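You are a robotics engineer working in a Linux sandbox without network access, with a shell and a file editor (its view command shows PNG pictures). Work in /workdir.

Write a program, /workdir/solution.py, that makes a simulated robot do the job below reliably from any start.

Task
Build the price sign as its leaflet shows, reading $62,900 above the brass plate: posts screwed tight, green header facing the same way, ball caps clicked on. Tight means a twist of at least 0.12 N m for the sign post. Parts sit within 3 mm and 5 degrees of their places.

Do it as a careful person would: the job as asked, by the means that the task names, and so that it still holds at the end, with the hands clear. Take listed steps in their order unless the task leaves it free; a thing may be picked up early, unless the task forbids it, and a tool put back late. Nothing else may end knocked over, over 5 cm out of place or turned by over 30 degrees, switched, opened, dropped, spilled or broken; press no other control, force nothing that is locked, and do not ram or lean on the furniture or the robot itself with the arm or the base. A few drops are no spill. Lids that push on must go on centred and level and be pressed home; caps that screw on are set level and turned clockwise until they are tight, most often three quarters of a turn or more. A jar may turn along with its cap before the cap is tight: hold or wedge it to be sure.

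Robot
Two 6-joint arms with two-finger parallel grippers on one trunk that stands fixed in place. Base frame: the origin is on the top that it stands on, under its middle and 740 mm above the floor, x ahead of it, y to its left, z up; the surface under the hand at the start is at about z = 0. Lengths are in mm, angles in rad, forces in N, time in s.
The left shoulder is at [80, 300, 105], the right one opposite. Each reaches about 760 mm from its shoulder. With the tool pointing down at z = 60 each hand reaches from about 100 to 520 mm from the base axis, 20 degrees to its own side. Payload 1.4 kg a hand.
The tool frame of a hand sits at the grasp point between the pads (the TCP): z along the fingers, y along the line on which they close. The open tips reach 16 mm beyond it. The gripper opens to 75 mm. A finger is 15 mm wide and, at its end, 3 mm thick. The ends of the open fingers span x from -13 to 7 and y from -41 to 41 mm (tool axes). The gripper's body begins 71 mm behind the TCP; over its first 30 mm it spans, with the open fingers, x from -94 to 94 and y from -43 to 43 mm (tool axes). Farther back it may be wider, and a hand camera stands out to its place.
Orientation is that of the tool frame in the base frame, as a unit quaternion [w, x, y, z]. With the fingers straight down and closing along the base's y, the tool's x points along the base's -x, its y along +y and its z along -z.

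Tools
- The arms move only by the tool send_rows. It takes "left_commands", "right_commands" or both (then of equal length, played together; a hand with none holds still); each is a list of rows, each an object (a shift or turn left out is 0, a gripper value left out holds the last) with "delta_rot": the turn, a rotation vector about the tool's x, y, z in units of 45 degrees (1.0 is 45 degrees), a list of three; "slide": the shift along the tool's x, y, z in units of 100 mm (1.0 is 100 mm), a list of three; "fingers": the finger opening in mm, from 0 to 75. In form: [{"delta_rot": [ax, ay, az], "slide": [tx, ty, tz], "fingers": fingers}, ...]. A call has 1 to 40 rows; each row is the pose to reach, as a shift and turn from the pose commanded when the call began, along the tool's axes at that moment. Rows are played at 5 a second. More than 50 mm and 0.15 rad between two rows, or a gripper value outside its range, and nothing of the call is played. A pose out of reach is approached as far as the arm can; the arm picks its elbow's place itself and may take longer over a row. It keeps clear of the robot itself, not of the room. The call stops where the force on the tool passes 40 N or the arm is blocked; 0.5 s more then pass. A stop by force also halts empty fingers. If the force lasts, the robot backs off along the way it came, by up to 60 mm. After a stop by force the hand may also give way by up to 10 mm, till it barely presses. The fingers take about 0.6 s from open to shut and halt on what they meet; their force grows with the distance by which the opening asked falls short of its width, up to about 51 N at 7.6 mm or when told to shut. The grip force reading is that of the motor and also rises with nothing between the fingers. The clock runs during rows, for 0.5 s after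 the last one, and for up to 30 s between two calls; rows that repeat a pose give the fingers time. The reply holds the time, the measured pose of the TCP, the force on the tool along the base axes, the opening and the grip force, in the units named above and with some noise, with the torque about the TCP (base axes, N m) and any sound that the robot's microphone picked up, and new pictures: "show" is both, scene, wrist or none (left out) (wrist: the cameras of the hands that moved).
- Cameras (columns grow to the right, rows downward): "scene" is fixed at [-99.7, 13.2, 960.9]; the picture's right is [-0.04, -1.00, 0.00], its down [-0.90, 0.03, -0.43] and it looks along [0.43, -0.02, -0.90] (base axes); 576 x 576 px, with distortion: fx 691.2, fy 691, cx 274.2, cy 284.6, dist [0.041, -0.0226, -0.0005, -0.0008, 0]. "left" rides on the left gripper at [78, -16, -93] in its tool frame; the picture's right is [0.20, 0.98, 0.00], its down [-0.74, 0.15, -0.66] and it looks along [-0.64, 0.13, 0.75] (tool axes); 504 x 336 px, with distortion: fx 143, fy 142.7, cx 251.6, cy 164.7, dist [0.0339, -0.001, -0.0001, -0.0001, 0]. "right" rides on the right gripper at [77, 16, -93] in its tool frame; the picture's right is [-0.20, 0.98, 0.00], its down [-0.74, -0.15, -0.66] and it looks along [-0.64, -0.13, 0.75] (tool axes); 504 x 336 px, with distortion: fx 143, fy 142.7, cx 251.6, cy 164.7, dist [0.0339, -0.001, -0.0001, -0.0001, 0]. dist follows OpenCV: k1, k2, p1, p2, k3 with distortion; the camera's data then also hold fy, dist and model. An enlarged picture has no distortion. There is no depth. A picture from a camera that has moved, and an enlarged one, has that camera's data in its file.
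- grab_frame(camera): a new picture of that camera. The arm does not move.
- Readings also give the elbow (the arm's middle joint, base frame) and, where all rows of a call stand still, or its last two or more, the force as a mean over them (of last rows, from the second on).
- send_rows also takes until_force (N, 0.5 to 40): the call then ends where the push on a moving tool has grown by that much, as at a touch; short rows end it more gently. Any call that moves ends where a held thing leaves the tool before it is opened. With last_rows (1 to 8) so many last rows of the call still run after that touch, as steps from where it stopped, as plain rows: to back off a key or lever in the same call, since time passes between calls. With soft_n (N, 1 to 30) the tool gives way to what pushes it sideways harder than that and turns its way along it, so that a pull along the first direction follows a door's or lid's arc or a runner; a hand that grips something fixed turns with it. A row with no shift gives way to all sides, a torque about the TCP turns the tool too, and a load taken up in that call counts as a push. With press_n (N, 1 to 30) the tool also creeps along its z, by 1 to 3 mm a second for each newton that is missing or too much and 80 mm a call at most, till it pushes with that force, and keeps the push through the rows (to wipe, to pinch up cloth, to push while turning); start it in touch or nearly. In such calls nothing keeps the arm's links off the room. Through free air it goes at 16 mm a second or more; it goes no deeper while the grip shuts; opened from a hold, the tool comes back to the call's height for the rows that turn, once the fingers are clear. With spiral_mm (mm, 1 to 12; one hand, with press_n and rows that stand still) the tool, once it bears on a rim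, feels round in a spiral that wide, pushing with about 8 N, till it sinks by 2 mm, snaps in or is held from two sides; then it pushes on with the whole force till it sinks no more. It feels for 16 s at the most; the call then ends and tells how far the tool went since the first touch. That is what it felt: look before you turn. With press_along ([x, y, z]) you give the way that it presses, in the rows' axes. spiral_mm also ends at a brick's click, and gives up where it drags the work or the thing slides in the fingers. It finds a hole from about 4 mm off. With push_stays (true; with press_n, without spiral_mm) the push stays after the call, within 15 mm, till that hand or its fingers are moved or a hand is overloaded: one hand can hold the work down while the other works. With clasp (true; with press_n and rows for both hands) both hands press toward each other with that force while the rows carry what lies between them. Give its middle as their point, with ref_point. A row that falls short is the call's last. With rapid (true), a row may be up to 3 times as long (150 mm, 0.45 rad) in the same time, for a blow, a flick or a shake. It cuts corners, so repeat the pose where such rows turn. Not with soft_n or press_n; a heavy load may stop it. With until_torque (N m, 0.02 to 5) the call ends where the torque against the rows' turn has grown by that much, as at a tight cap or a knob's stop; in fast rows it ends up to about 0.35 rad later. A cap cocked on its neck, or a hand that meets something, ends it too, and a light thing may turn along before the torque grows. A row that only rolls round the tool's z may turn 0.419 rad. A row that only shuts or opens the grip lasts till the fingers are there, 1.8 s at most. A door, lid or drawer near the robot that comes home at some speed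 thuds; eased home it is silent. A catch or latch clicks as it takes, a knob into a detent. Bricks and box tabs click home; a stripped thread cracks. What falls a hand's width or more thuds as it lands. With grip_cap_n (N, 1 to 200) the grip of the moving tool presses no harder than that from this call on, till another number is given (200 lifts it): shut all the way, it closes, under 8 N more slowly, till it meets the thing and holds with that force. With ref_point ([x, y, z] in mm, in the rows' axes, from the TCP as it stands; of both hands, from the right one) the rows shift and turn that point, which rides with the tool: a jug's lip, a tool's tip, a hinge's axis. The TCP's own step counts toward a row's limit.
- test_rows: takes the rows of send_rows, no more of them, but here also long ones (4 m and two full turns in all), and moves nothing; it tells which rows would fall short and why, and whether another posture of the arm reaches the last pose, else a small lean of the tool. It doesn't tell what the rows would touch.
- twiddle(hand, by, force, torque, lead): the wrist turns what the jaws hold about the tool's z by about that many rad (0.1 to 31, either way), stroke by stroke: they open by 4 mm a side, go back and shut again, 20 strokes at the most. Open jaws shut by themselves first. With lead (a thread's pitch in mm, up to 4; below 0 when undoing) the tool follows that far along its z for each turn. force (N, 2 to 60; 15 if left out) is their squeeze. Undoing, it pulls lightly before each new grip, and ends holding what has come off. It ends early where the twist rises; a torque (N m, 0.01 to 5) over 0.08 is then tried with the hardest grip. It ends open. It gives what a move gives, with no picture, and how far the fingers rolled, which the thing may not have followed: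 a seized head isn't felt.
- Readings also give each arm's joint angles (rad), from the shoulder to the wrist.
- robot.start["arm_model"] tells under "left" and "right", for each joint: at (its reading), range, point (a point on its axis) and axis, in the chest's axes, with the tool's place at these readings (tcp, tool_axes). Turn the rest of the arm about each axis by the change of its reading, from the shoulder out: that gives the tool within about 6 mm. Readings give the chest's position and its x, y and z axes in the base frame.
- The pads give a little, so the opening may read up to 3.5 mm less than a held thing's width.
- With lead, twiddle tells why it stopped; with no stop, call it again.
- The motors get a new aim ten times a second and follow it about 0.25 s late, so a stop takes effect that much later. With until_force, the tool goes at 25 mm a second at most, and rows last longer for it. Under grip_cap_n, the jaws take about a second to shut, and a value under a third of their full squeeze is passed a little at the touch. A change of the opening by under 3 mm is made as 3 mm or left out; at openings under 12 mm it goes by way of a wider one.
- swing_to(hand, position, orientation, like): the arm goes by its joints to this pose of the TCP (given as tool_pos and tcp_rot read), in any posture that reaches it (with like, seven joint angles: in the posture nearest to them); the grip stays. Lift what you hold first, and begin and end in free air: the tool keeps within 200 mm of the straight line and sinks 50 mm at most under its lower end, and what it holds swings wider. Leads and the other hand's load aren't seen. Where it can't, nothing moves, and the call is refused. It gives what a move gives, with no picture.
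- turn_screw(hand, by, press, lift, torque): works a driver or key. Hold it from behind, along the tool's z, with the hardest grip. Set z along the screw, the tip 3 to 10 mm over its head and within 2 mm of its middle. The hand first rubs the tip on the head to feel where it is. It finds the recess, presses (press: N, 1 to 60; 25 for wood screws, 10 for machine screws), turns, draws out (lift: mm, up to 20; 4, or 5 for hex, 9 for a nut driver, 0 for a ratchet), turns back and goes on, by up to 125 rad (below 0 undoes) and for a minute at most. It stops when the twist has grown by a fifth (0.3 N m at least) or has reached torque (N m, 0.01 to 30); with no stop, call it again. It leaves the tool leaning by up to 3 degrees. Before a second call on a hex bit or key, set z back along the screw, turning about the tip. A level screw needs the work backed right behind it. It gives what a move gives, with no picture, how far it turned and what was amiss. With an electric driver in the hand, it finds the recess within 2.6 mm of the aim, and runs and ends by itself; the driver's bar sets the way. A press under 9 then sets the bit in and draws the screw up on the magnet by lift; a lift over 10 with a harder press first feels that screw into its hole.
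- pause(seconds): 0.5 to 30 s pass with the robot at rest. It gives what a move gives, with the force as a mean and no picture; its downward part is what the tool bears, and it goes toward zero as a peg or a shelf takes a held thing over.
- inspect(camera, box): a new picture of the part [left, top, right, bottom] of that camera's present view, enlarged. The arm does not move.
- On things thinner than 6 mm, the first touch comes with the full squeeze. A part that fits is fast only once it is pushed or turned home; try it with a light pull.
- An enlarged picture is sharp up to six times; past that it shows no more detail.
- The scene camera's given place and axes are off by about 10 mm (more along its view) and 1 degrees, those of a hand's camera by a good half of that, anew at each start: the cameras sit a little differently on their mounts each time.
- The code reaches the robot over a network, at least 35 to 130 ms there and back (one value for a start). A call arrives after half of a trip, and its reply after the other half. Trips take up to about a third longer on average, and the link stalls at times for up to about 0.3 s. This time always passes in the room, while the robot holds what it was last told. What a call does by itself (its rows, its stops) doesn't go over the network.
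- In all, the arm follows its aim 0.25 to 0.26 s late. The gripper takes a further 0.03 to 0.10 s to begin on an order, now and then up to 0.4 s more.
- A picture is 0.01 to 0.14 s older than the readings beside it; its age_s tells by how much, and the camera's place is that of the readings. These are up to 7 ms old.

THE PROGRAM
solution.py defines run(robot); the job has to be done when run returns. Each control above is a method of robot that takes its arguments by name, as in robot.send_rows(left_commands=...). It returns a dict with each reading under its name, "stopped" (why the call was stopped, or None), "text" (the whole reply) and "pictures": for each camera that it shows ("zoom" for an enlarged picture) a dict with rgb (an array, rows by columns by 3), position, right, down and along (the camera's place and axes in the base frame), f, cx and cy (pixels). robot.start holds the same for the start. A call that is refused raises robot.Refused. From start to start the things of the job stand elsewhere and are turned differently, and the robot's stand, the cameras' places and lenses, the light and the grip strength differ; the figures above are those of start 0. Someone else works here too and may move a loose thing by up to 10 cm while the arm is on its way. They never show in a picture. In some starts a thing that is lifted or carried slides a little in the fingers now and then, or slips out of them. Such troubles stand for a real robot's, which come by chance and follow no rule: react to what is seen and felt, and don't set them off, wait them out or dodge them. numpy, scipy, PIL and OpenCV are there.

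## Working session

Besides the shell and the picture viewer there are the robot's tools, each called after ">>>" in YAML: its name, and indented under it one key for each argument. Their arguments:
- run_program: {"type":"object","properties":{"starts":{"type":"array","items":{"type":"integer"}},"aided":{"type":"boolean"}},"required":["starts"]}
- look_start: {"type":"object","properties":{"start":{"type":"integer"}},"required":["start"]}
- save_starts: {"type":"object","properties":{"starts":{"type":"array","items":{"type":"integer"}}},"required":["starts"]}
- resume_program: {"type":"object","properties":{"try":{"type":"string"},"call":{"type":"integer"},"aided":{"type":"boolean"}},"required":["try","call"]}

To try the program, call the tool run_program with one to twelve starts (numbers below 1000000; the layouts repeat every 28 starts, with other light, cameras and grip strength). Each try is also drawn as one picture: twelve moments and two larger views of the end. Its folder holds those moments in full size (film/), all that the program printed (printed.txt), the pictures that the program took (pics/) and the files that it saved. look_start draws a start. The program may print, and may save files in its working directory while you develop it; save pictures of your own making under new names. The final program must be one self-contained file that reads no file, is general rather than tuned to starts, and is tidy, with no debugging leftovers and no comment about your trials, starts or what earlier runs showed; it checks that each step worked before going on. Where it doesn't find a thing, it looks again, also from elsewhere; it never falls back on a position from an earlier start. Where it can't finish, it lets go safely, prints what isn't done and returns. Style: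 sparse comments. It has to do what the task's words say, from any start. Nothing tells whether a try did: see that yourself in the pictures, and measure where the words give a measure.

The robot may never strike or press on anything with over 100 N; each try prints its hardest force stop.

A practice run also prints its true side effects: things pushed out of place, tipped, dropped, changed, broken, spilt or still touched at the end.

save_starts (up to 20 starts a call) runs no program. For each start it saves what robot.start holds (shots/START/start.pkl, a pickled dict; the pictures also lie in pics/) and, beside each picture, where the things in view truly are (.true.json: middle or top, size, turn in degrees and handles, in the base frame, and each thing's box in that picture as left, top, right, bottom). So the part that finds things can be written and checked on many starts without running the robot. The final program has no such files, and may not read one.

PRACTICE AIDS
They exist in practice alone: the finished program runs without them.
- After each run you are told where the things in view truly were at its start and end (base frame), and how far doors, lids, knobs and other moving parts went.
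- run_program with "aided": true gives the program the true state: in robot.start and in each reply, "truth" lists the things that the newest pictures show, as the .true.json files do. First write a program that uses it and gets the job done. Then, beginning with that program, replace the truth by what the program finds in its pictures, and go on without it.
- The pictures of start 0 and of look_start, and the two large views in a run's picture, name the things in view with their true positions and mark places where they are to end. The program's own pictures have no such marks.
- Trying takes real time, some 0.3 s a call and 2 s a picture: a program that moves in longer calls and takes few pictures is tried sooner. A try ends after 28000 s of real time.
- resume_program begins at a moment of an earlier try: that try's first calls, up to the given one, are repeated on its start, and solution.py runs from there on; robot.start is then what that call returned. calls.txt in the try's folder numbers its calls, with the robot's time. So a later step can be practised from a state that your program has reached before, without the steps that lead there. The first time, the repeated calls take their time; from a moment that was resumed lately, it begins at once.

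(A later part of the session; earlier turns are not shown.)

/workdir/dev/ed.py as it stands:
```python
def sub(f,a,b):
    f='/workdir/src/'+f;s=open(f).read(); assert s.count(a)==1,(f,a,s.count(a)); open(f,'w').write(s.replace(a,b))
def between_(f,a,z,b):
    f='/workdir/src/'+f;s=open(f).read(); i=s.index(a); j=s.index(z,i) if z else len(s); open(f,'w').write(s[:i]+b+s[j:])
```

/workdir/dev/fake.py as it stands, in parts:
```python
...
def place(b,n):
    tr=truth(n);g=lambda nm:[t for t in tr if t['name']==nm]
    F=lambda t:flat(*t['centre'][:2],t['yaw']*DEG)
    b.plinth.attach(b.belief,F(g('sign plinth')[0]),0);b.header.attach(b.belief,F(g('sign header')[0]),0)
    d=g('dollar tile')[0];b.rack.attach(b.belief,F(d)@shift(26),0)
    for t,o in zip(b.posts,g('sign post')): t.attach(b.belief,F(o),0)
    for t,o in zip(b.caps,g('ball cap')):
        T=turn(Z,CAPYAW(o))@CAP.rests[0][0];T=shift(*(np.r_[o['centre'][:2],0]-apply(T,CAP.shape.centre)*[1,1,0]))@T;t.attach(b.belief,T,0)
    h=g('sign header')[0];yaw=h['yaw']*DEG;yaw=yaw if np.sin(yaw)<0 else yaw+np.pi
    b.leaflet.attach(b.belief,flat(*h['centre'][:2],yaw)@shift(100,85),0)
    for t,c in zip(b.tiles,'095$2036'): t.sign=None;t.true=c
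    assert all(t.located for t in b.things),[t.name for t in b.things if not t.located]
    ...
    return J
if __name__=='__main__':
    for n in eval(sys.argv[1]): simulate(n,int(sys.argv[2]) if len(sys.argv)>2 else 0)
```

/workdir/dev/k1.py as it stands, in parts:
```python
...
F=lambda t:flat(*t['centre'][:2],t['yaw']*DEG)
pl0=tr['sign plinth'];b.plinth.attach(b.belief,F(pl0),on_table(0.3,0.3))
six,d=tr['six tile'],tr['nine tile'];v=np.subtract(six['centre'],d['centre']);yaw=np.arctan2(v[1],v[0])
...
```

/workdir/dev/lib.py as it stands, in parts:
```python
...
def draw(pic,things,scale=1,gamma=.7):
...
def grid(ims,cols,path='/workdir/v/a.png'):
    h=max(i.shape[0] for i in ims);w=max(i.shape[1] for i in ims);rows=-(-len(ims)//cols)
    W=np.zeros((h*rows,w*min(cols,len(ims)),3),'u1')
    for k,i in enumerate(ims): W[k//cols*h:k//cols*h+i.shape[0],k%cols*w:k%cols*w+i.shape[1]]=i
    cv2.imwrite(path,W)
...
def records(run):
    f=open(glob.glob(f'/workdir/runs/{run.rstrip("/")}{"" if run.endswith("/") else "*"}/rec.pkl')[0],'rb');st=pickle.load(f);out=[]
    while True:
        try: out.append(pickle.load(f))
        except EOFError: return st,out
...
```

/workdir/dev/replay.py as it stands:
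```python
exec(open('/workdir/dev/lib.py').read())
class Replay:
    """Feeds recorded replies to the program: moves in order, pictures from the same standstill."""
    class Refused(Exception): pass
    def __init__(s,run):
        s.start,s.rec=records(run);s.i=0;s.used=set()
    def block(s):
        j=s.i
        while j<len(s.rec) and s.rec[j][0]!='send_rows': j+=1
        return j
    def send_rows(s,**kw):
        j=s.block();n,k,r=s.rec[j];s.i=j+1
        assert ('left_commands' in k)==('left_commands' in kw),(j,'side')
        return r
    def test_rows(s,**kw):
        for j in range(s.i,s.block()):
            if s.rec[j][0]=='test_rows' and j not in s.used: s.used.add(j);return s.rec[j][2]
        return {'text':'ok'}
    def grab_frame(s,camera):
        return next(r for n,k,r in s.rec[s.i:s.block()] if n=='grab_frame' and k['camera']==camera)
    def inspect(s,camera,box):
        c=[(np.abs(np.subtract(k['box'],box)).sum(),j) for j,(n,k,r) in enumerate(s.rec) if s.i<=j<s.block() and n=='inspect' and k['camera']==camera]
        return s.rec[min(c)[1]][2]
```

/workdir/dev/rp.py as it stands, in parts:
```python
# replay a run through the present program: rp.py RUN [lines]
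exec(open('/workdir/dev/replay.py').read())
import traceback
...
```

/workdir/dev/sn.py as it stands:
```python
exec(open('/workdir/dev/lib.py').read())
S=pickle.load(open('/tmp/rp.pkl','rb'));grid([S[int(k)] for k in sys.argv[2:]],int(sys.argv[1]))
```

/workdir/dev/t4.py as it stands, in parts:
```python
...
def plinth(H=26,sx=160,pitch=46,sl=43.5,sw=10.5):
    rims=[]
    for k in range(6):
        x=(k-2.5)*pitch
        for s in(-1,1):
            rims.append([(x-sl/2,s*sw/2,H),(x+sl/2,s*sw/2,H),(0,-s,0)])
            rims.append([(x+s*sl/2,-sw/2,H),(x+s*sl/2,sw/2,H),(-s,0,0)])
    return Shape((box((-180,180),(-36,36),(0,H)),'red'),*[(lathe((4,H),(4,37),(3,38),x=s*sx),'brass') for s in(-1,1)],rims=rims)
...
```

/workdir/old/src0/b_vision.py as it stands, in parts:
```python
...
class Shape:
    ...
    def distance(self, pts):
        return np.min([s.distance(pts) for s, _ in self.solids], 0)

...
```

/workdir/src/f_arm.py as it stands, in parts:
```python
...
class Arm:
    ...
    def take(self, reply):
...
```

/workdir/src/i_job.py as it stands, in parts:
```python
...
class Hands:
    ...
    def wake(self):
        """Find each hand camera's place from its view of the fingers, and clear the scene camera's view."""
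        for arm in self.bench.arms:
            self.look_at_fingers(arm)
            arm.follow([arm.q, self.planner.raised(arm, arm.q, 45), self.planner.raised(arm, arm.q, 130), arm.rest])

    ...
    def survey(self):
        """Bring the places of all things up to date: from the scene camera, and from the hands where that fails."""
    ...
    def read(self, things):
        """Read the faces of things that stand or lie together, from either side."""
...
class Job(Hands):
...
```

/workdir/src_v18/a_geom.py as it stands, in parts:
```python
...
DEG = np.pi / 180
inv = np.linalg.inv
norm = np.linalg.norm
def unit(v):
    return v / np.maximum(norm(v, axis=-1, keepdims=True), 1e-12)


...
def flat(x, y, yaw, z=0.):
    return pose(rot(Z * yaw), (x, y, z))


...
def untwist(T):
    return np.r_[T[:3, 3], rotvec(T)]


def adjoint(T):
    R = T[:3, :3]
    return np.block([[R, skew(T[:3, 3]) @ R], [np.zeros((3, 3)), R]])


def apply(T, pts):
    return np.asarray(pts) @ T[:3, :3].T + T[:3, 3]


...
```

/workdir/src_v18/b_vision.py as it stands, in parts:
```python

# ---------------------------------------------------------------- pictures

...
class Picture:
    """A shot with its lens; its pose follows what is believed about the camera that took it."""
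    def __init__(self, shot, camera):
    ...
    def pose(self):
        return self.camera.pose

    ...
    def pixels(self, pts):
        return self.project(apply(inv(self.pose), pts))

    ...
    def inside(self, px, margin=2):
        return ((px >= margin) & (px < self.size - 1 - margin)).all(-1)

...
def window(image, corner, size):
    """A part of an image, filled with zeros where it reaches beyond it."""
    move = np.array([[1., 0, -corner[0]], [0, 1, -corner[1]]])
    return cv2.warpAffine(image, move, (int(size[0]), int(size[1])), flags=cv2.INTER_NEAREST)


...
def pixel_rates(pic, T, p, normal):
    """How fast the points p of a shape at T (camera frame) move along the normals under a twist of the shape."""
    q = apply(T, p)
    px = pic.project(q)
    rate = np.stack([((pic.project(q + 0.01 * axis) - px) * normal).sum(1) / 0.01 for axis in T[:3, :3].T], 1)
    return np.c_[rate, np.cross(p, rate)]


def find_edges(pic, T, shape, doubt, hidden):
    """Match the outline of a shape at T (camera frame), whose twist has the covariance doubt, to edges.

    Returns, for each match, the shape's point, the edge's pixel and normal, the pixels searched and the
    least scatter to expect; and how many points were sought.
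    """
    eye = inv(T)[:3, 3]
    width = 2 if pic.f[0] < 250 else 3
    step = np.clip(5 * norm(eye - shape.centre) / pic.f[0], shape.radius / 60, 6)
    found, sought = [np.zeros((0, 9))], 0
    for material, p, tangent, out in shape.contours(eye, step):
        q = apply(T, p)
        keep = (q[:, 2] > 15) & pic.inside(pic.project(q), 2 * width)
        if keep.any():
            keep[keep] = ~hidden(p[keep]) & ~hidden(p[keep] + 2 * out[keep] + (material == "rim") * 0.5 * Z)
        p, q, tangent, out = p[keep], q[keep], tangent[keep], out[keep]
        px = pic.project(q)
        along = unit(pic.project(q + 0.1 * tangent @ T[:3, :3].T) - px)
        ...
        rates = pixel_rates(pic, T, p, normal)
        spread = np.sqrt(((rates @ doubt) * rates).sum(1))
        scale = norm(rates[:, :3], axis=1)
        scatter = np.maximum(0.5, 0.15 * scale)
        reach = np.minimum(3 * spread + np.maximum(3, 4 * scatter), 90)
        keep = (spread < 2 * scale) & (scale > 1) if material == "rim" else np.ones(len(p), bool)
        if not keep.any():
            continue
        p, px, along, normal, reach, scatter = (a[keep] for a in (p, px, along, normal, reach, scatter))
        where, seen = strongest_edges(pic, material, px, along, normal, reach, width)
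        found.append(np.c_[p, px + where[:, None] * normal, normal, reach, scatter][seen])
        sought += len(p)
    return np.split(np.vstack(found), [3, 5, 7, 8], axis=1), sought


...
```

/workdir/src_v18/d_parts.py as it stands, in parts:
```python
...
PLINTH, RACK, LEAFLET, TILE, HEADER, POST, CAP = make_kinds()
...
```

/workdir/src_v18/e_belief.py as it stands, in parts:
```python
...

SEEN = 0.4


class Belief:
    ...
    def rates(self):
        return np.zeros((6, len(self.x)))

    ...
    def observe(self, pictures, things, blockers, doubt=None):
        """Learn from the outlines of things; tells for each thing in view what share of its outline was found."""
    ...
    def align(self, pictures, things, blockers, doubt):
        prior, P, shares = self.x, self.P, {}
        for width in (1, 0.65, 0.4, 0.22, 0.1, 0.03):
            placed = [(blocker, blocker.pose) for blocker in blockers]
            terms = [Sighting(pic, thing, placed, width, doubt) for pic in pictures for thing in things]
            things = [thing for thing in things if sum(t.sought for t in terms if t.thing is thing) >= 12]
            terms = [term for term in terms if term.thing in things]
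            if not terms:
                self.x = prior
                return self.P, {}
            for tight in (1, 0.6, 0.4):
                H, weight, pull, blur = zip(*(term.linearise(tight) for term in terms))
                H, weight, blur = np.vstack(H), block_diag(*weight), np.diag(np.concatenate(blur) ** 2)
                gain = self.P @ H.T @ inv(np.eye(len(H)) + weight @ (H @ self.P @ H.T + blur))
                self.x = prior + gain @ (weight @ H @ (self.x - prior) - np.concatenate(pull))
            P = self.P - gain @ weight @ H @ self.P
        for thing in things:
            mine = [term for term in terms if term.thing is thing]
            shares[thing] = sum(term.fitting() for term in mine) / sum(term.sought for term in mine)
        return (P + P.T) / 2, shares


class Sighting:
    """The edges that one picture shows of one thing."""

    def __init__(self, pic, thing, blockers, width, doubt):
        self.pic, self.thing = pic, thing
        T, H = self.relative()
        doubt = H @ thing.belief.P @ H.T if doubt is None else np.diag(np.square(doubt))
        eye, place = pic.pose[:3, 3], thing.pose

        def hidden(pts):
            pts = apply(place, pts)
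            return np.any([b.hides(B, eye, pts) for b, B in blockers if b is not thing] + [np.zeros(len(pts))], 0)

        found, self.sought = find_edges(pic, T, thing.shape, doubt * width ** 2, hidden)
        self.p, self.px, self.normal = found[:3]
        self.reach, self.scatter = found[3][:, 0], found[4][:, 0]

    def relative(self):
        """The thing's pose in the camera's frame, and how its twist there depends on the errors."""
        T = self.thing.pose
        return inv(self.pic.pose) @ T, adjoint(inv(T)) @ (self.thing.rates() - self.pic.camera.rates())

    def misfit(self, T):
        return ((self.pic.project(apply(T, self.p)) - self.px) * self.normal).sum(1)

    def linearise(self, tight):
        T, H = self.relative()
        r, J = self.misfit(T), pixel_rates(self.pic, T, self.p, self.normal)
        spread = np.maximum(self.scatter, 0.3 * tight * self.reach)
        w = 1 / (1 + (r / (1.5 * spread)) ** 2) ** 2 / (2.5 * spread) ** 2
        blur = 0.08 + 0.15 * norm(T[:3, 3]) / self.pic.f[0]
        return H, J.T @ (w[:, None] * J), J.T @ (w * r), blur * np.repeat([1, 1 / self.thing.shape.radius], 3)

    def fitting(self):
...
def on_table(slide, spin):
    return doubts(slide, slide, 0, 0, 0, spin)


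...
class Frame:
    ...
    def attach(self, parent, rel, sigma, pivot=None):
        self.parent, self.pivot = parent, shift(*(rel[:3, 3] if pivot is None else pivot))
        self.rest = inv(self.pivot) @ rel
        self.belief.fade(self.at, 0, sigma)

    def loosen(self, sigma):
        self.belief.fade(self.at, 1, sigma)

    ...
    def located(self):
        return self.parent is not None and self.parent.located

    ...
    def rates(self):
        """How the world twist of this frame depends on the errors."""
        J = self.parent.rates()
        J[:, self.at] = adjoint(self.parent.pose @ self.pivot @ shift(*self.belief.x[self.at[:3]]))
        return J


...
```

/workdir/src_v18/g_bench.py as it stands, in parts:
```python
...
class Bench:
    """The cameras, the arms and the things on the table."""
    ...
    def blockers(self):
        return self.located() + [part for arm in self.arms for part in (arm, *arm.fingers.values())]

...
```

View /workdir/v/a.png

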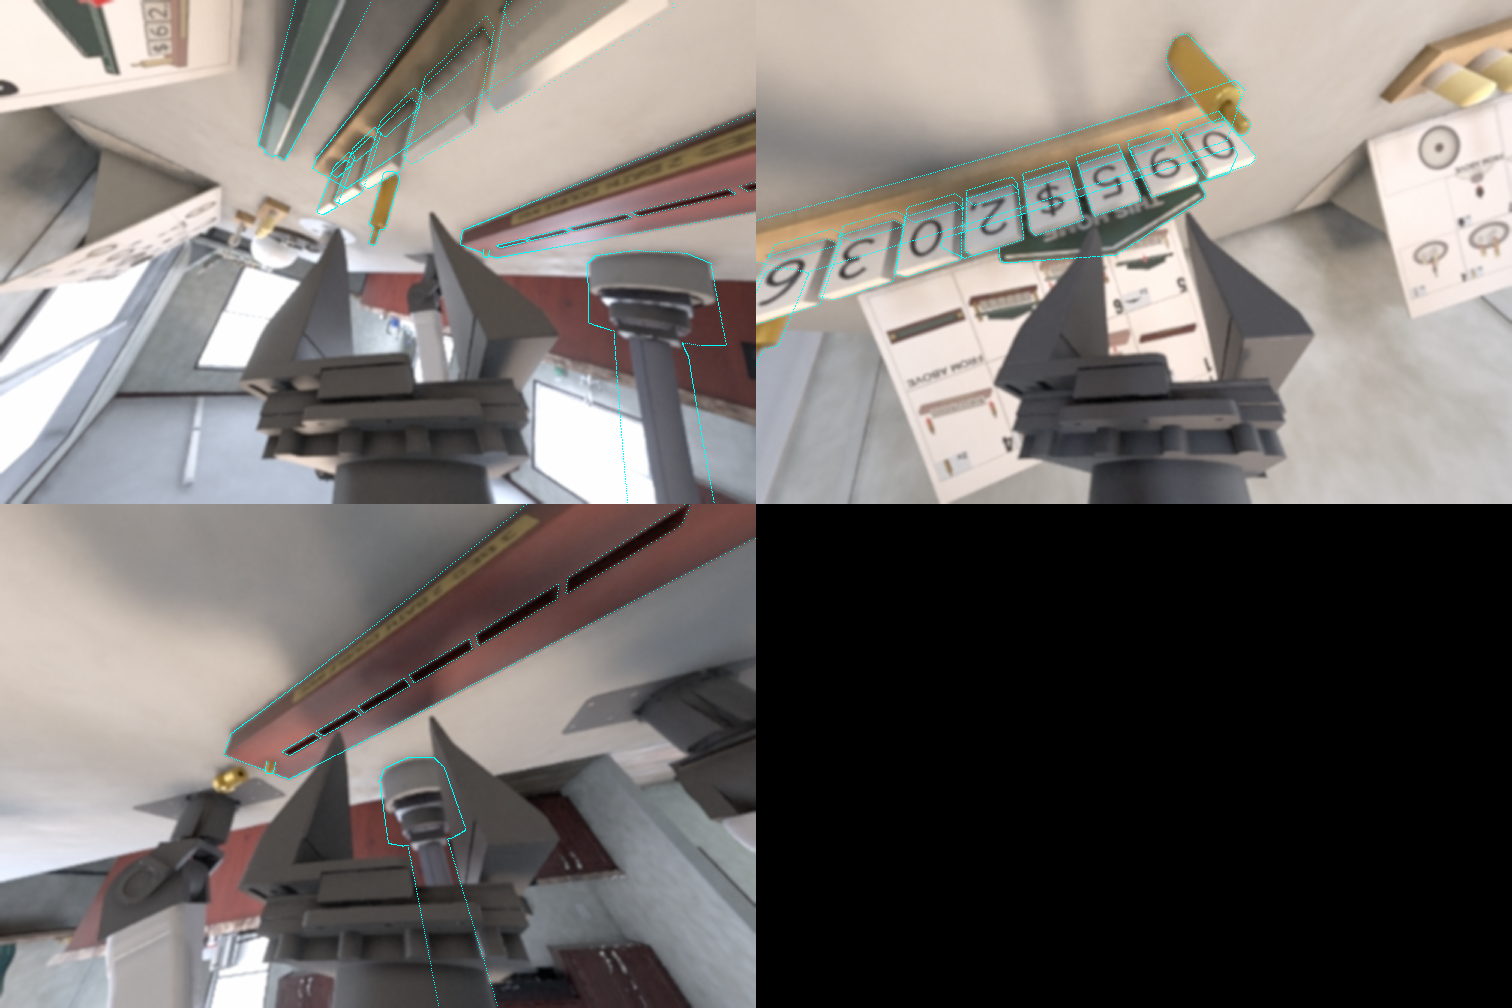

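```bash
cd /workdir && python3 - <<'EOF'
exec(open('/workdir/dev/ed.py').read())
# edges carry the line that they lie on, so that each line's common bias can be allowed for
sub('b_vision.py','''    Returns, for each match, the shape's point, the edge's pixel and normal, the pixels searched and the
    least scatter to expect; and how many points were sought.''','''    Returns, for each match, the shape's point and tangent, the edge's pixel and normal, the pixels searched
    and the least scatter to expect; and how many points were sought.''')
sub('b_vision.py','found, sought = [np.zeros((0, 9))], 0','found, sought = [np.zeros((0, 12))], 0')
sub('b_vision.py','''        p, px, along, normal, reach, scatter = (a[keep] for a in (p, px, along, normal, reach, scatter))''','''        p, tangent, px, along, normal, reach, scatter = (a[keep] for a in (p, tangent, px, along, normal, reach, scatter))''')
sub('b_vision.py','np.c_[p, px + where','np.c_[p, tangent, px + where')
sub('b_vision.py','[3, 5, 7, 8], axis=1), sought','[3, 6, 8, 10, 11], axis=1), sought')
sub('e_belief.py','''        self.p, self.px, self.normal = found[:3]
        self.reach, self.scatter = found[3][:, 0], found[4][:, 0]
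''','''        self.p, tangent, self.px, self.normal = found[:4]
        self.reach, self.scatter = found[4][:, 0], found[5][:, 0]
        lines = np.c_[tangent, np.cross(self.p, tangent)].round(1)
        self.lines = (np.unique(lines, axis=0)[:, None] == lines).all(-1)
''')
sub('e_belief.py','''        blur = 0.08 + 0.15 * norm(T[:3, 3]) / self.pic.f[0]
        return H, J.T @ (w[:, None] * J), J.T @ (w * r), blur * np.repeat([1, 1 / self.thing.shape.radius], 3)
''','''        both, on_line = np.c_[J, r], self.lines * w
        shared = on_line @ both / np.sqrt(on_line.sum(1) + 1 / (BIAS * (self.lines * self.scatter).max(1, initial=0)) ** 2)[:, None]
        sums = both.T @ (w[:, None] * both) - shared.T @ shared
        blur = 0.08 + 0.15 * norm(T[:3, 3]) / self.pic.f[0]
        return H, sums[:6, :6], sums[:6, 6], blur * np.repeat([1, 1 / self.thing.shape.radius], 3)
''')
sub('e_belief.py','SEEN = 0.4\n','SEEN, BIAS = 0.4, 0.8\n')
sub('e_belief.py','terms = [Sighting(pic, thing, placed, width, doubt) for','terms = [Sighting(pic, thing, placed, width, doubt, P * (width < 1)) for')
sub('e_belief.py','''    def __init__(self, pic, thing, blockers, width, doubt):
        self.pic, self.thing = pic, thing
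        T, H = self.relative()
        doubt = H @ thing.belief.P @ H.T if doubt is None else np.diag(np.square(doubt))
''','''    def __init__(self, pic, thing, blockers, width, doubt, P):
        self.pic, self.thing = pic, thing
        T, H = self.relative()
        doubt = H @ (thing.belief.P * width ** 2 + P) @ H.T if doubt is None else np.diag(np.square(doubt * width))
''')
sub('e_belief.py','thing.shape, doubt * width ** 2, hidden)','thing.shape, doubt, hidden)')
EOF
cat > dev/pv.py <<'EOF'
# passive replay: pv.py RUN [maxcall] ; env SET="BIAS=..;ALL=.."
exec(open('/workdir/dev/replay.py').read())
import os
ALL=1;ZOOM=1;SHOW=1
exec(os.environ.get('SET',''))
def passive(run,last=10**9,hook=None):
    R=Replay(run);J=Job(R);b=J.bench;J.wake();J.survey();arms={a.name:a for a in b.arms}
    tr=[t for t in R.start['truth']];home={}
    for th in b.located():
        c=apply(th.pose,th.shape.centre);cand=[t for t in tr if th.name in t['name'] and norm(np.subtract(t['centre'],c)[:2])<50]
        if cand and th is not b.leaflet: home[th]=min(cand,key=lambda t:norm(np.subtract(t['centre'],c)[:2]))
    out=[]
    for i in range(R.i,min(last,len(R.rec))):
        n,k,r=R.rec[i]
        if not isinstance(r,dict): continue
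        if n=='send_rows':
            for a in b.arms:
                if a.name+'_commands' in k:
                    a.take(r)
                    if a.gap<28 and k[a.name+'_commands'][-1].get('fingers')==0:
                        th=min((t for t in home if t.located),key=lambda t:t.shape.distance(apply(inv(t.pose),a.pose[None,:3,3])))
                        if th is not b.plinth and th.shape.distance(apply(inv(th.pose),a.pose[None,:3,3]))<20: th.parent=None
        cam=k.get('camera') or ('left' if 'left_commands' in k else 'right')
        pics=r.get('pictures') or {};shot=pics.get('zoom') or pics.get(cam)
        if cam=='scene' or shot is None or ('zoom' in pics and not ZOOM): continue
        for t in r.get('truth') or []:
            h=home[b.plinth]
            if t['name']=='sign plinth' and (t['centre']!=h['centre'] or t['yaw']!=h['yaw']): home[b.plinth]=t;b.plinth.loosen(on_table(1.5,.7))
        a=arms[cam];pic=Picture(shot,a.camera);T0=inv(b.plinth.pose)@a.pose
        H=adjoint(inv(a.pose))@(a.rates()-b.plinth.rates());S=(H@b.belief.P@H.T)
        things=[t for t in b.located() if t in home or t is b.rack] if ALL and 'zoom' not in pics else [b.plinth,b.rack]
        t0=time.time();sh=b.observe([pic],[t for t in things if ALL>1 or t.kind is not TILE]);d=untwist(inv(T0)@inv(b.plinth.pose)@a.pose)
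        if hook: hook(b,pic,sh,'zoom' in pics)
        if 'zoom' not in pics:
            out.append((norm(d[:3]),np.sqrt(np.trace(S[:3,:3])),sh.get(b.plinth,np.nan),sh.get(b.rack,np.nan)))
            if SHOW: print(i,cam[0],d[:3].round(1),(d[3:]/DEG).round(1),'sd',np.sqrt(np.diag(S)[:3]).round(1),' '.join(f'{t.name[:2]}{v*100:.0f}' for t,v in sh.items()),round(time.time()-t0,1))
    return np.array(out)
if __name__=='__main__':
    for run in sys.argv[1].split(','):
        o=passive(run,int(sys.argv[2]) if len(sys.argv)>2 else 10**9)
        print(run,'n',len(o),'med corr',np.median(o[2:,0]).round(2),'max',o[2:,0].max().round(1),'med sd',np.median(o[2:,1]).round(2),'shares',np.nanmean(o[:,2:],0),flush=True)
EOF
export OMP_NUM_THREADS=1; SET="ALL=0" python3 dev/pv.py 018_start40 60 & SET="ALL=1" python3 dev/pv.py 018_start40 60 > /tmp/o2; wait; cat /tmp/o2
```

```text
15 r [-7.8 -1.2 -2.2] [ 0.3  0.4 -0.4] sd [11.5 12.3  8.1] pl75 0.1
21 r [5.7 1.8 6.5] [ 0.6  1.8 -0.5] sd [2.5 4.6 2.9] ra79 0.1
28 r [ 0.9 -0.3 -1.2] [ 0.2 -0.1 -0. ] sd [2.  1.3 2.4] pl40 ra56 0.2
33 r [1.9 1.4 0.4] [ 0.3  0.4 -0.4] sd [1.9 1.4 1.4] ra71 0.1
47 r [ 0.5 -0.1  0.2] [ 0.   0.1 -0.1] sd [1.3 1.2 1.1] ra48 0.1
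54 r [-0.  -0.2 -0. ] [ 0.1 -0.  -0. ] sd [1.6 1.  1.5] ra11 pl44 0.2
58 r [-0.4  0.2 -0.2] [-0.  -0.1  0. ] sd [1.2 1.1 1.1] ra77 0.1
018_start40 n 7 med corr 0.56 max 2.4 med sd 2.47 shares [0.53 0.57]
15 r [-9.2 -1.8 -1.9] [-0.3  1.1 -0.9] sd [11.5 12.3  8.1] pl75 ca87 0.2
21 r [1.4 0.6 2.1] [ 0.1  0.6 -0.1] sd [2.3 4.6 2.8] ra3 po40 he59 0.3
28 r [0.2 1.5 0.2] [0.  0.1 0.1] sd [2.7 1.7 2.4] he21 pl39 ra74 po100 0.5
33 r [1.6 1.4 1.2] [-0.1  0.4 -0.1] sd [2.  1.5 1.3] ra1 he42 po67 0.3
47 r [-0.5  0.  -0.3] [-0.  -0.1 -0. ] sd [1.3 1.3 1.1] po0 ra2 he56 0.3
54 r [-0.4 -0.7 -0.8] [ 0.1 -0.1 -0.1] sd [1.6 1.2 1.6] ra18 he28 pl42 po96 ca97 0.6
58 r [0. 0. 0.] [-0.  0.  0.] sd [1.3 1.3 1. ] ra1 po1 he21 po31 0.5
018_start40 n 7 med corr 1.14 max 2.4 med sd 2.56 shares [0.52 0.16]
```

```bash
cd /workdir && cat > dev/pv2.py <<'EOF'
src=open('/workdir/dev/pv.py').read();exec(src[:src.index("if __name__")])
SHOW=0;D=[]
def hook(b,pic,sh,zoom):
    for th,v in sh.items():
        if v<.6: continue
        sg=Sighting(pic,th,[(x,x.pose) for x in b.blockers()],0.15,None,0*b.belief.P);T=sg.relative()[0]
        if not len(sg.p): continue
        r=sg.misfit(T);sc=norm(pixel_rates(pic,T,sg.p,sg.normal)[:,:3],axis=1);eye=inv(T)[:3,3]
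        for ln in sg.lines:
            if ln.sum()<8: continue
            p=sg.p[ln];m=p.mean(0);ax=np.ptp(p,axis=0).argmax();v=unit(eye-m)
            D.append((th.name,'xyz'[ax],round(abs(m[1 if ax==0 else 0])),round(m[2]),zoom,-np.median(r[ln]/sc[ln]),np.median(sc[ln]),v[2],abs(v[1]),np.sign(m[1])*v[1]))
for run in sys.argv[1].split(','):
    o=passive(run,10**9,hook)
    print(run,'n',len(o),'med corr',np.median(o[2:,0]).round(2),'max',o[2:,0].max().round(1),'med sd',np.median(o[2:,1]).round(2),'shares',np.nanmean(o[:,2:],0),flush=True)
pickle.dump(D,open('/tmp/D%s.pkl'%sys.argv[2],'wb'))
EOF
export OMP_NUM_THREADS=1; python3 dev/pv2.py 018_start29,018_start33,018_start34 a & python3 dev/pv2.py 018_start44,018_start48,018_start52,018_start31 b > /tmp/o2; wait; cat /tmp/o2
cat > dev/pv3.py <<'EOF'
import pickle,numpy as np,collections
D=pickle.load(open('/tmp/Da.pkl','rb'))+pickle.load(open('/tmp/Db.pkl','rb'));G=collections.defaultdict(list)
for d in D:
    if d[1]=='x' and d[0] in('plinth','rack','header'): G[d[0],d[2],d[3],'near' if d[9]>0 else 'far',d[4]].append(d[5:])
    elif d[1]=='y': G[d[0],'y',d[2]>175,d[3],d[4]].append(d[5:])
for k in sorted(G,key=str):
    v=np.array(G[k])
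    if len(v)>=10: print(k,len(v),'outward mm',np.percentile(v[:,0],[16,50,84]).round(2),'px',np.percentile(v[:,0]*v[:,1],[16,50,84]).round(2))
EOF
python3 dev/pv3.py
```

```text
018_start29 n 44 med corr 0.46 max 2.8 med sd 1.54 shares [0.49 0.71]
018_start33 n 31 med corr 0.54 max 5.1 med sd 1.41 shares [0.56 0.68]
018_start34 n 34 med corr 0.57 max 3.9 med sd 1.48 shares [0.53 0.71]
018_start44 n 32 med corr 0.31 max 5.2 med sd 1.97 shares [0.55 0.8 ]
018_start48 n 35 med corr 0.72 max 6.0 med sd 1.71 shares [0.55 0.79]
018_start52 n 39 med corr 0.58 max 6.5 med sd 1.49 shares [0.53 0.76]
018_start31 n 7 med corr 0.79 max 6.7 med sd 2.16 shares [0.76 0.74]
('header', 16, 0, 'near', False) 116 outward mm [-0.64 -0.28 -0.01] px [-0.37 -0.15 -0.01]
('header', 16, 12, 'far', False) 72 outward mm [-0.65 -0.24  0.13] px [-0.38 -0.16  0.1 ]
('header', 4, 62, 'far', False) 54 outward mm [-0.16  0.18  0.81] px [-0.1   0.12  0.6 ]
('header', 4, 63, 'far', False) 11 outward mm [-0.07  0.4   1.1 ] px [-0.05  0.46  0.89]
('plinth', 'y', True, 0, False) 21 outward mm [-0.9  -0.04  0.45] px [-0.74 -0.05  0.36]
('plinth', 'y', True, 0, True) 16 outward mm [-1.38 -0.57 -0.14] px [-2.66 -1.09 -0.3 ]
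('plinth', 'y', True, 26, False) 33 outward mm [-0.25  0.11  0.57] px [-0.25  0.07  0.38]
('plinth', 'y', True, 26, True) 37 outward mm [-0.09  0.14  0.35] px [-0.19  0.25  0.68]
('plinth', 36, 0, 'near', False) 49 outward mm [-1.67 -0.85 -0.33] px [-1.21 -0.67 -0.22]
('plinth', 36, 0, 'near', True) 18 outward mm [-0.44 -0.05  0.05] px [-0.81 -0.08  0.1 ]
('plinth', 36, 26, 'far', False) 107 outward mm [-0.39 -0.09  0.27] px [-0.31 -0.08  0.22]
('plinth', 36, 26, 'far', True) 283 outward mm [-0.26 -0.01  0.19] px [-0.61 -0.03  0.44]
('plinth', 5, 26, 'far', False) 31 outward mm [-0.01  0.15  0.39] px [-0.01  0.22  0.52]
('plinth', 5, 26, 'far', True) 95 outward mm [-0.11  0.1   0.45] px [-0.28  0.23  0.96]
('plinth', 5, 26, 'near', False) 29 outward mm [0.04 0.16 0.5 ] px [0.04 0.2  0.59]
('plinth', 5, 26, 'near', True) 94 outward mm [-0.16  0.04  0.28] px [-0.38  0.1   0.66]
('rack', 'y', True, 0, False) 33 outward mm [-1.58 -0.2   0.84] px [-0.99 -0.12  0.65]
('rack', 'y', True, 0, True) 31 outward mm [-0.22  0.11  0.58] px [-0.34  0.27  1.1 ]
('rack', 'y', True, 16, False) 54 outward mm [-0.16  0.33  1.17] px [-0.12  0.21  0.69]
('rack', 'y', True, 16, True) 104 outward mm [-0.08  0.33  1.29] px [-0.07  0.33  1.  ]
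('rack', 25, 0, 'near', False) 126 outward mm [-0.68 -0.16  0.14] px [-0.58 -0.09  0.09]
('rack', 25, 0, 'near', True) 349 outward mm [-0.83 -0.47 -0.06] px [-1.15 -0.69 -0.1 ]
('rack', 25, 16, 'far', False) 181 outward mm [-1.62 -0.93 -0.23] px [-1.04 -0.65 -0.15]
('rack', 25, 16, 'far', True) 223 outward mm [-1.1  -0.67 -0.22] px [-1.57 -0.93 -0.39]
('rack', 5, 16, 'far', False) 16 outward mm [-0.53 -0.03  0.27] px [-0.65 -0.04  0.44]
('rack', 5, 16, 'far', True) 167 outward mm [-0.23  0.04  0.35] px [-0.4   0.07  0.54]
('rack', 5, 16, 'near', False) 14 outward mm [-0.38  0.04  0.31] px [-0.44  0.04  0.37]
('rack', 5, 16, 'near', True) 198 outward mm [-0.66 -0.21  0.05] px [-1.07 -0.35  0.07]
```

```bash
cd /workdir && cat > /tmp/b.py <<'EOF'
exec(open('/workdir/dev/lib.py').read())
s,R=records('018_start40')
class Rb: start=s
b=Bench(Rb);a=b.arms[1];cam=a.camera
ims=[]
b.observe([Picture(R[2][2]['pictures']['zoom'],cam)],list(a.fingers.values()))
F=lambda t:flat(*t['centre'][:2],t['yaw']*DEG);g=lambda n:[t for t in R[21][2]['truth'] if t['name']==n]
b.plinth.attach(b.belief,F(g('sign plinth')[0]),on_table(.3,.3));b.header.attach(b.belief,F(g('sign header')[0]),on_table(.3,.3));b.rack.attach(b.belief,flat(402.2,8,-88.4*DEG),on_table(.3,.3))
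for t,o in zip(b.posts,g('sign post')): t.attach(b.belief,F(o),on_table(.3,.3))
for i in (28,21,33,47,54,58,15):
    r=R[i][2];a.take(r);shot=r['pictures']['right'];p=Picture(shot,cam)
    if i==15: 
        ims.append(draw(p,b.located(),1.5));ims.append(draw(Picture(R[16][2]['pictures']['zoom'],cam),[b.plinth],1.5));print(p.pose[:3,3],apply(inv(b.plinth.pose),p.pose[:3,3]))
    print(i,{t.name:round(float(v),2) for t,v in b.observe([p],[b.plinth,b.rack,b.header,*b.posts]).items()})
    x=b.belief.x
    print('off',(x[a.offset]*1e3).round(),'base',(x[a.base.at]*np.repeat([1,1e3],3)).round(1),'cam',(x[a.camera.at]*np.repeat([1,1e3],3)).round(1))
ims.append(draw(p,b.located(),1.5));ims.append(draw(Picture(R[16][2]['pictures']['zoom'],cam),[b.plinth],1.5));print(p.pose[:3,3])
grid(ims,2)
EOF
python3 /tmp/b.py
```

```text
28 {'rack': 0.35, 'plinth': 0.54, 'header': 0.85, 'post': 1.0}
off [  1.   1.   1.   7.   1. -15.] base [ 0.2 -0.7 -0.1 -1.2  0.9  0.4] cam [ 2.4 -4.1 -0.9  4.4 -4.6 -0.5]
21 {'rack': 0.77, 'header': 0.71, 'post': 0.94}
off [ -2.   0.   1.  14.  -5. -24.] base [ 0.6 -0.1 -0.   0.2  3.2 -0.9] cam [ 1.8 -3.3 -1.2  8.7  1.5  3.5]
33 {'header': 0.23, 'rack': 0.75, 'post': 0.92}
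off [ -1.   0.  -1.  17.  -6. -23.] base [ 1.5 -0.4 -0.7 -1.5  2.2 -0.4] cam [ 1.9 -3.3 -1.1  8.4 -0.   3.1]
47 {'rack': 0.46, 'header': 0.76, 'post': 0.85}
off [ -0.   0.  -1.  16.  -9. -22.] base [ 2.2 -1.3 -0.4 -3.1  0.  -0.2] cam [ 1.8 -3.2 -1.2  9.   1.4  3.7]
54 {'rack': 0.16, 'plinth': 0.46, 'header': 0.42, 'post': 0.73}
off [ -1.  -0.  -1.  14. -11. -23.] base [ 2.3 -1.7 -0.2 -5.9 -1.6 -0.5] cam [ 1.7 -3.1 -1.3  9.4  1.9  4.2]
58 {'rack': 0.77, 'header': 0.46, 'post': 0.82}
off [ -1.  -0.  -2.  14. -11. -23.] base [ 2.3 -2.  -0.  -6.3 -1.4 -0.4] cam [ 1.7 -3.1 -1.3  9.8  2.3  4.6]
[309.77  -0.65 156.14] [ -24.18 -104.91  156.14]
15 {'plinth': 0.74}
off [ -1.  -1.  -2.  18.  -9. -24.] base [ 3.3  0.2 -2.3  0.2 -5.2 -0.4] cam [ 1.8 -3.2 -1.6  8.9  3.3  4.3]
[310.83   0.57 156.79]
```

View /workdir/v/a.png

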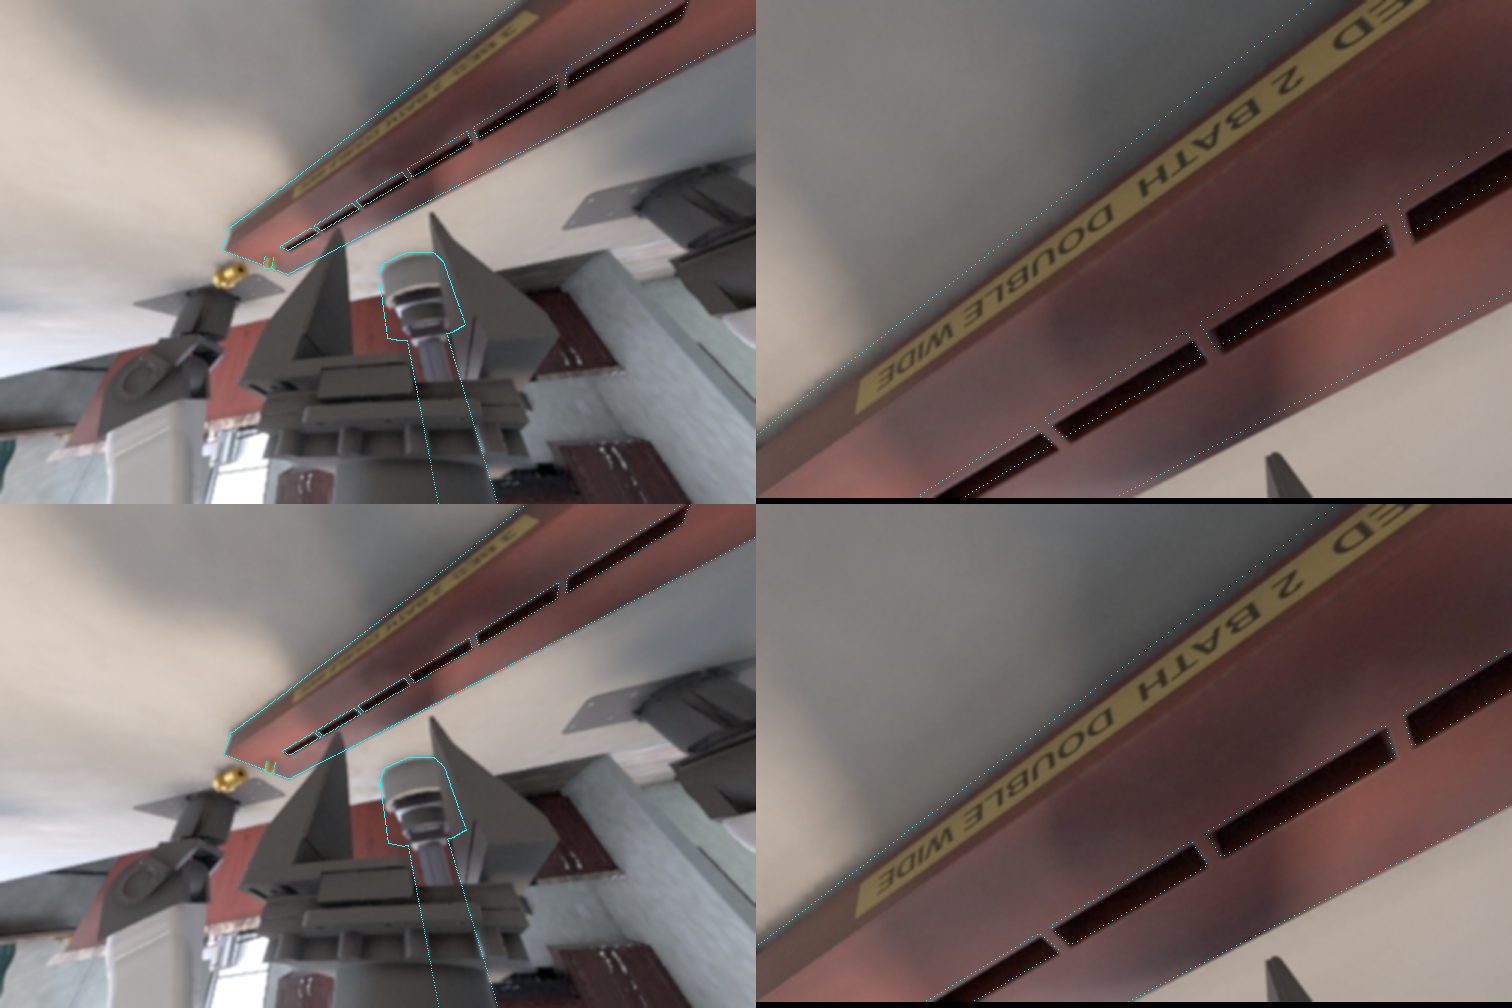

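```bash
cd /workdir && cat > /tmp/b.py <<'EOF'
src=open('/workdir/dev/pv.py').read();exec(src[:src.index("if __name__")])
SHOW=0;D=[]
def hook(b,pic,sh,zoom):
    if sh.get(b.plinth,0)<.5: return
    eye=apply(inv(b.plinth.pose),pic.pose[:3,3])
    for x in (-170,0,170):
        m=np.array([x,36*np.sign(eye[1]),0]);px=pic.pixels(apply(b.plinth.pose,m))
        if pic.inside(px,40) and not b.hidden(pic.pose[:3,3],apply(b.plinth.pose,m[None]),[b.plinth]).any():
            v=eye-m;sc=pic.f[0]/norm(v)*abs(v[1])/norm(v)
            if abs(eye[1])>50:
                im=draw(pic,[b.plinth],3);c=(px*3).astype(int);D.append((sc,eye.round(),window(im,c-(250,160),(500,320))))
for run in sys.argv[1].split(','): passive(run,150,hook)
D.sort(key=lambda d:-d[0]);print([(round(d[0],2),d[1]) for d in D[:9]]);grid([d[2] for d in D[:9]],3)
EOF
python3 /tmp/b.py 018_start29,018_start33,018_start34,018_start52
```

```text
[(np.float64(1.17), array([-51., 126., 150.])), (np.float64(1.04), array([-39., 120., 162.])), (np.float64(0.53), array([261.,  82., 164.])), (np.float64(0.39), array([-51., 126., 150.])), (np.float64(0.37), array([136., 194., 188.])), (np.float64(0.37), array([138., 190., 189.])), (np.float64(0.35), array([100., 170., 163.])), (np.float64(0.34), array([-39., 120., 162.])), (np.float64(0.33), array([-132.,   70.,  156.]))]
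```

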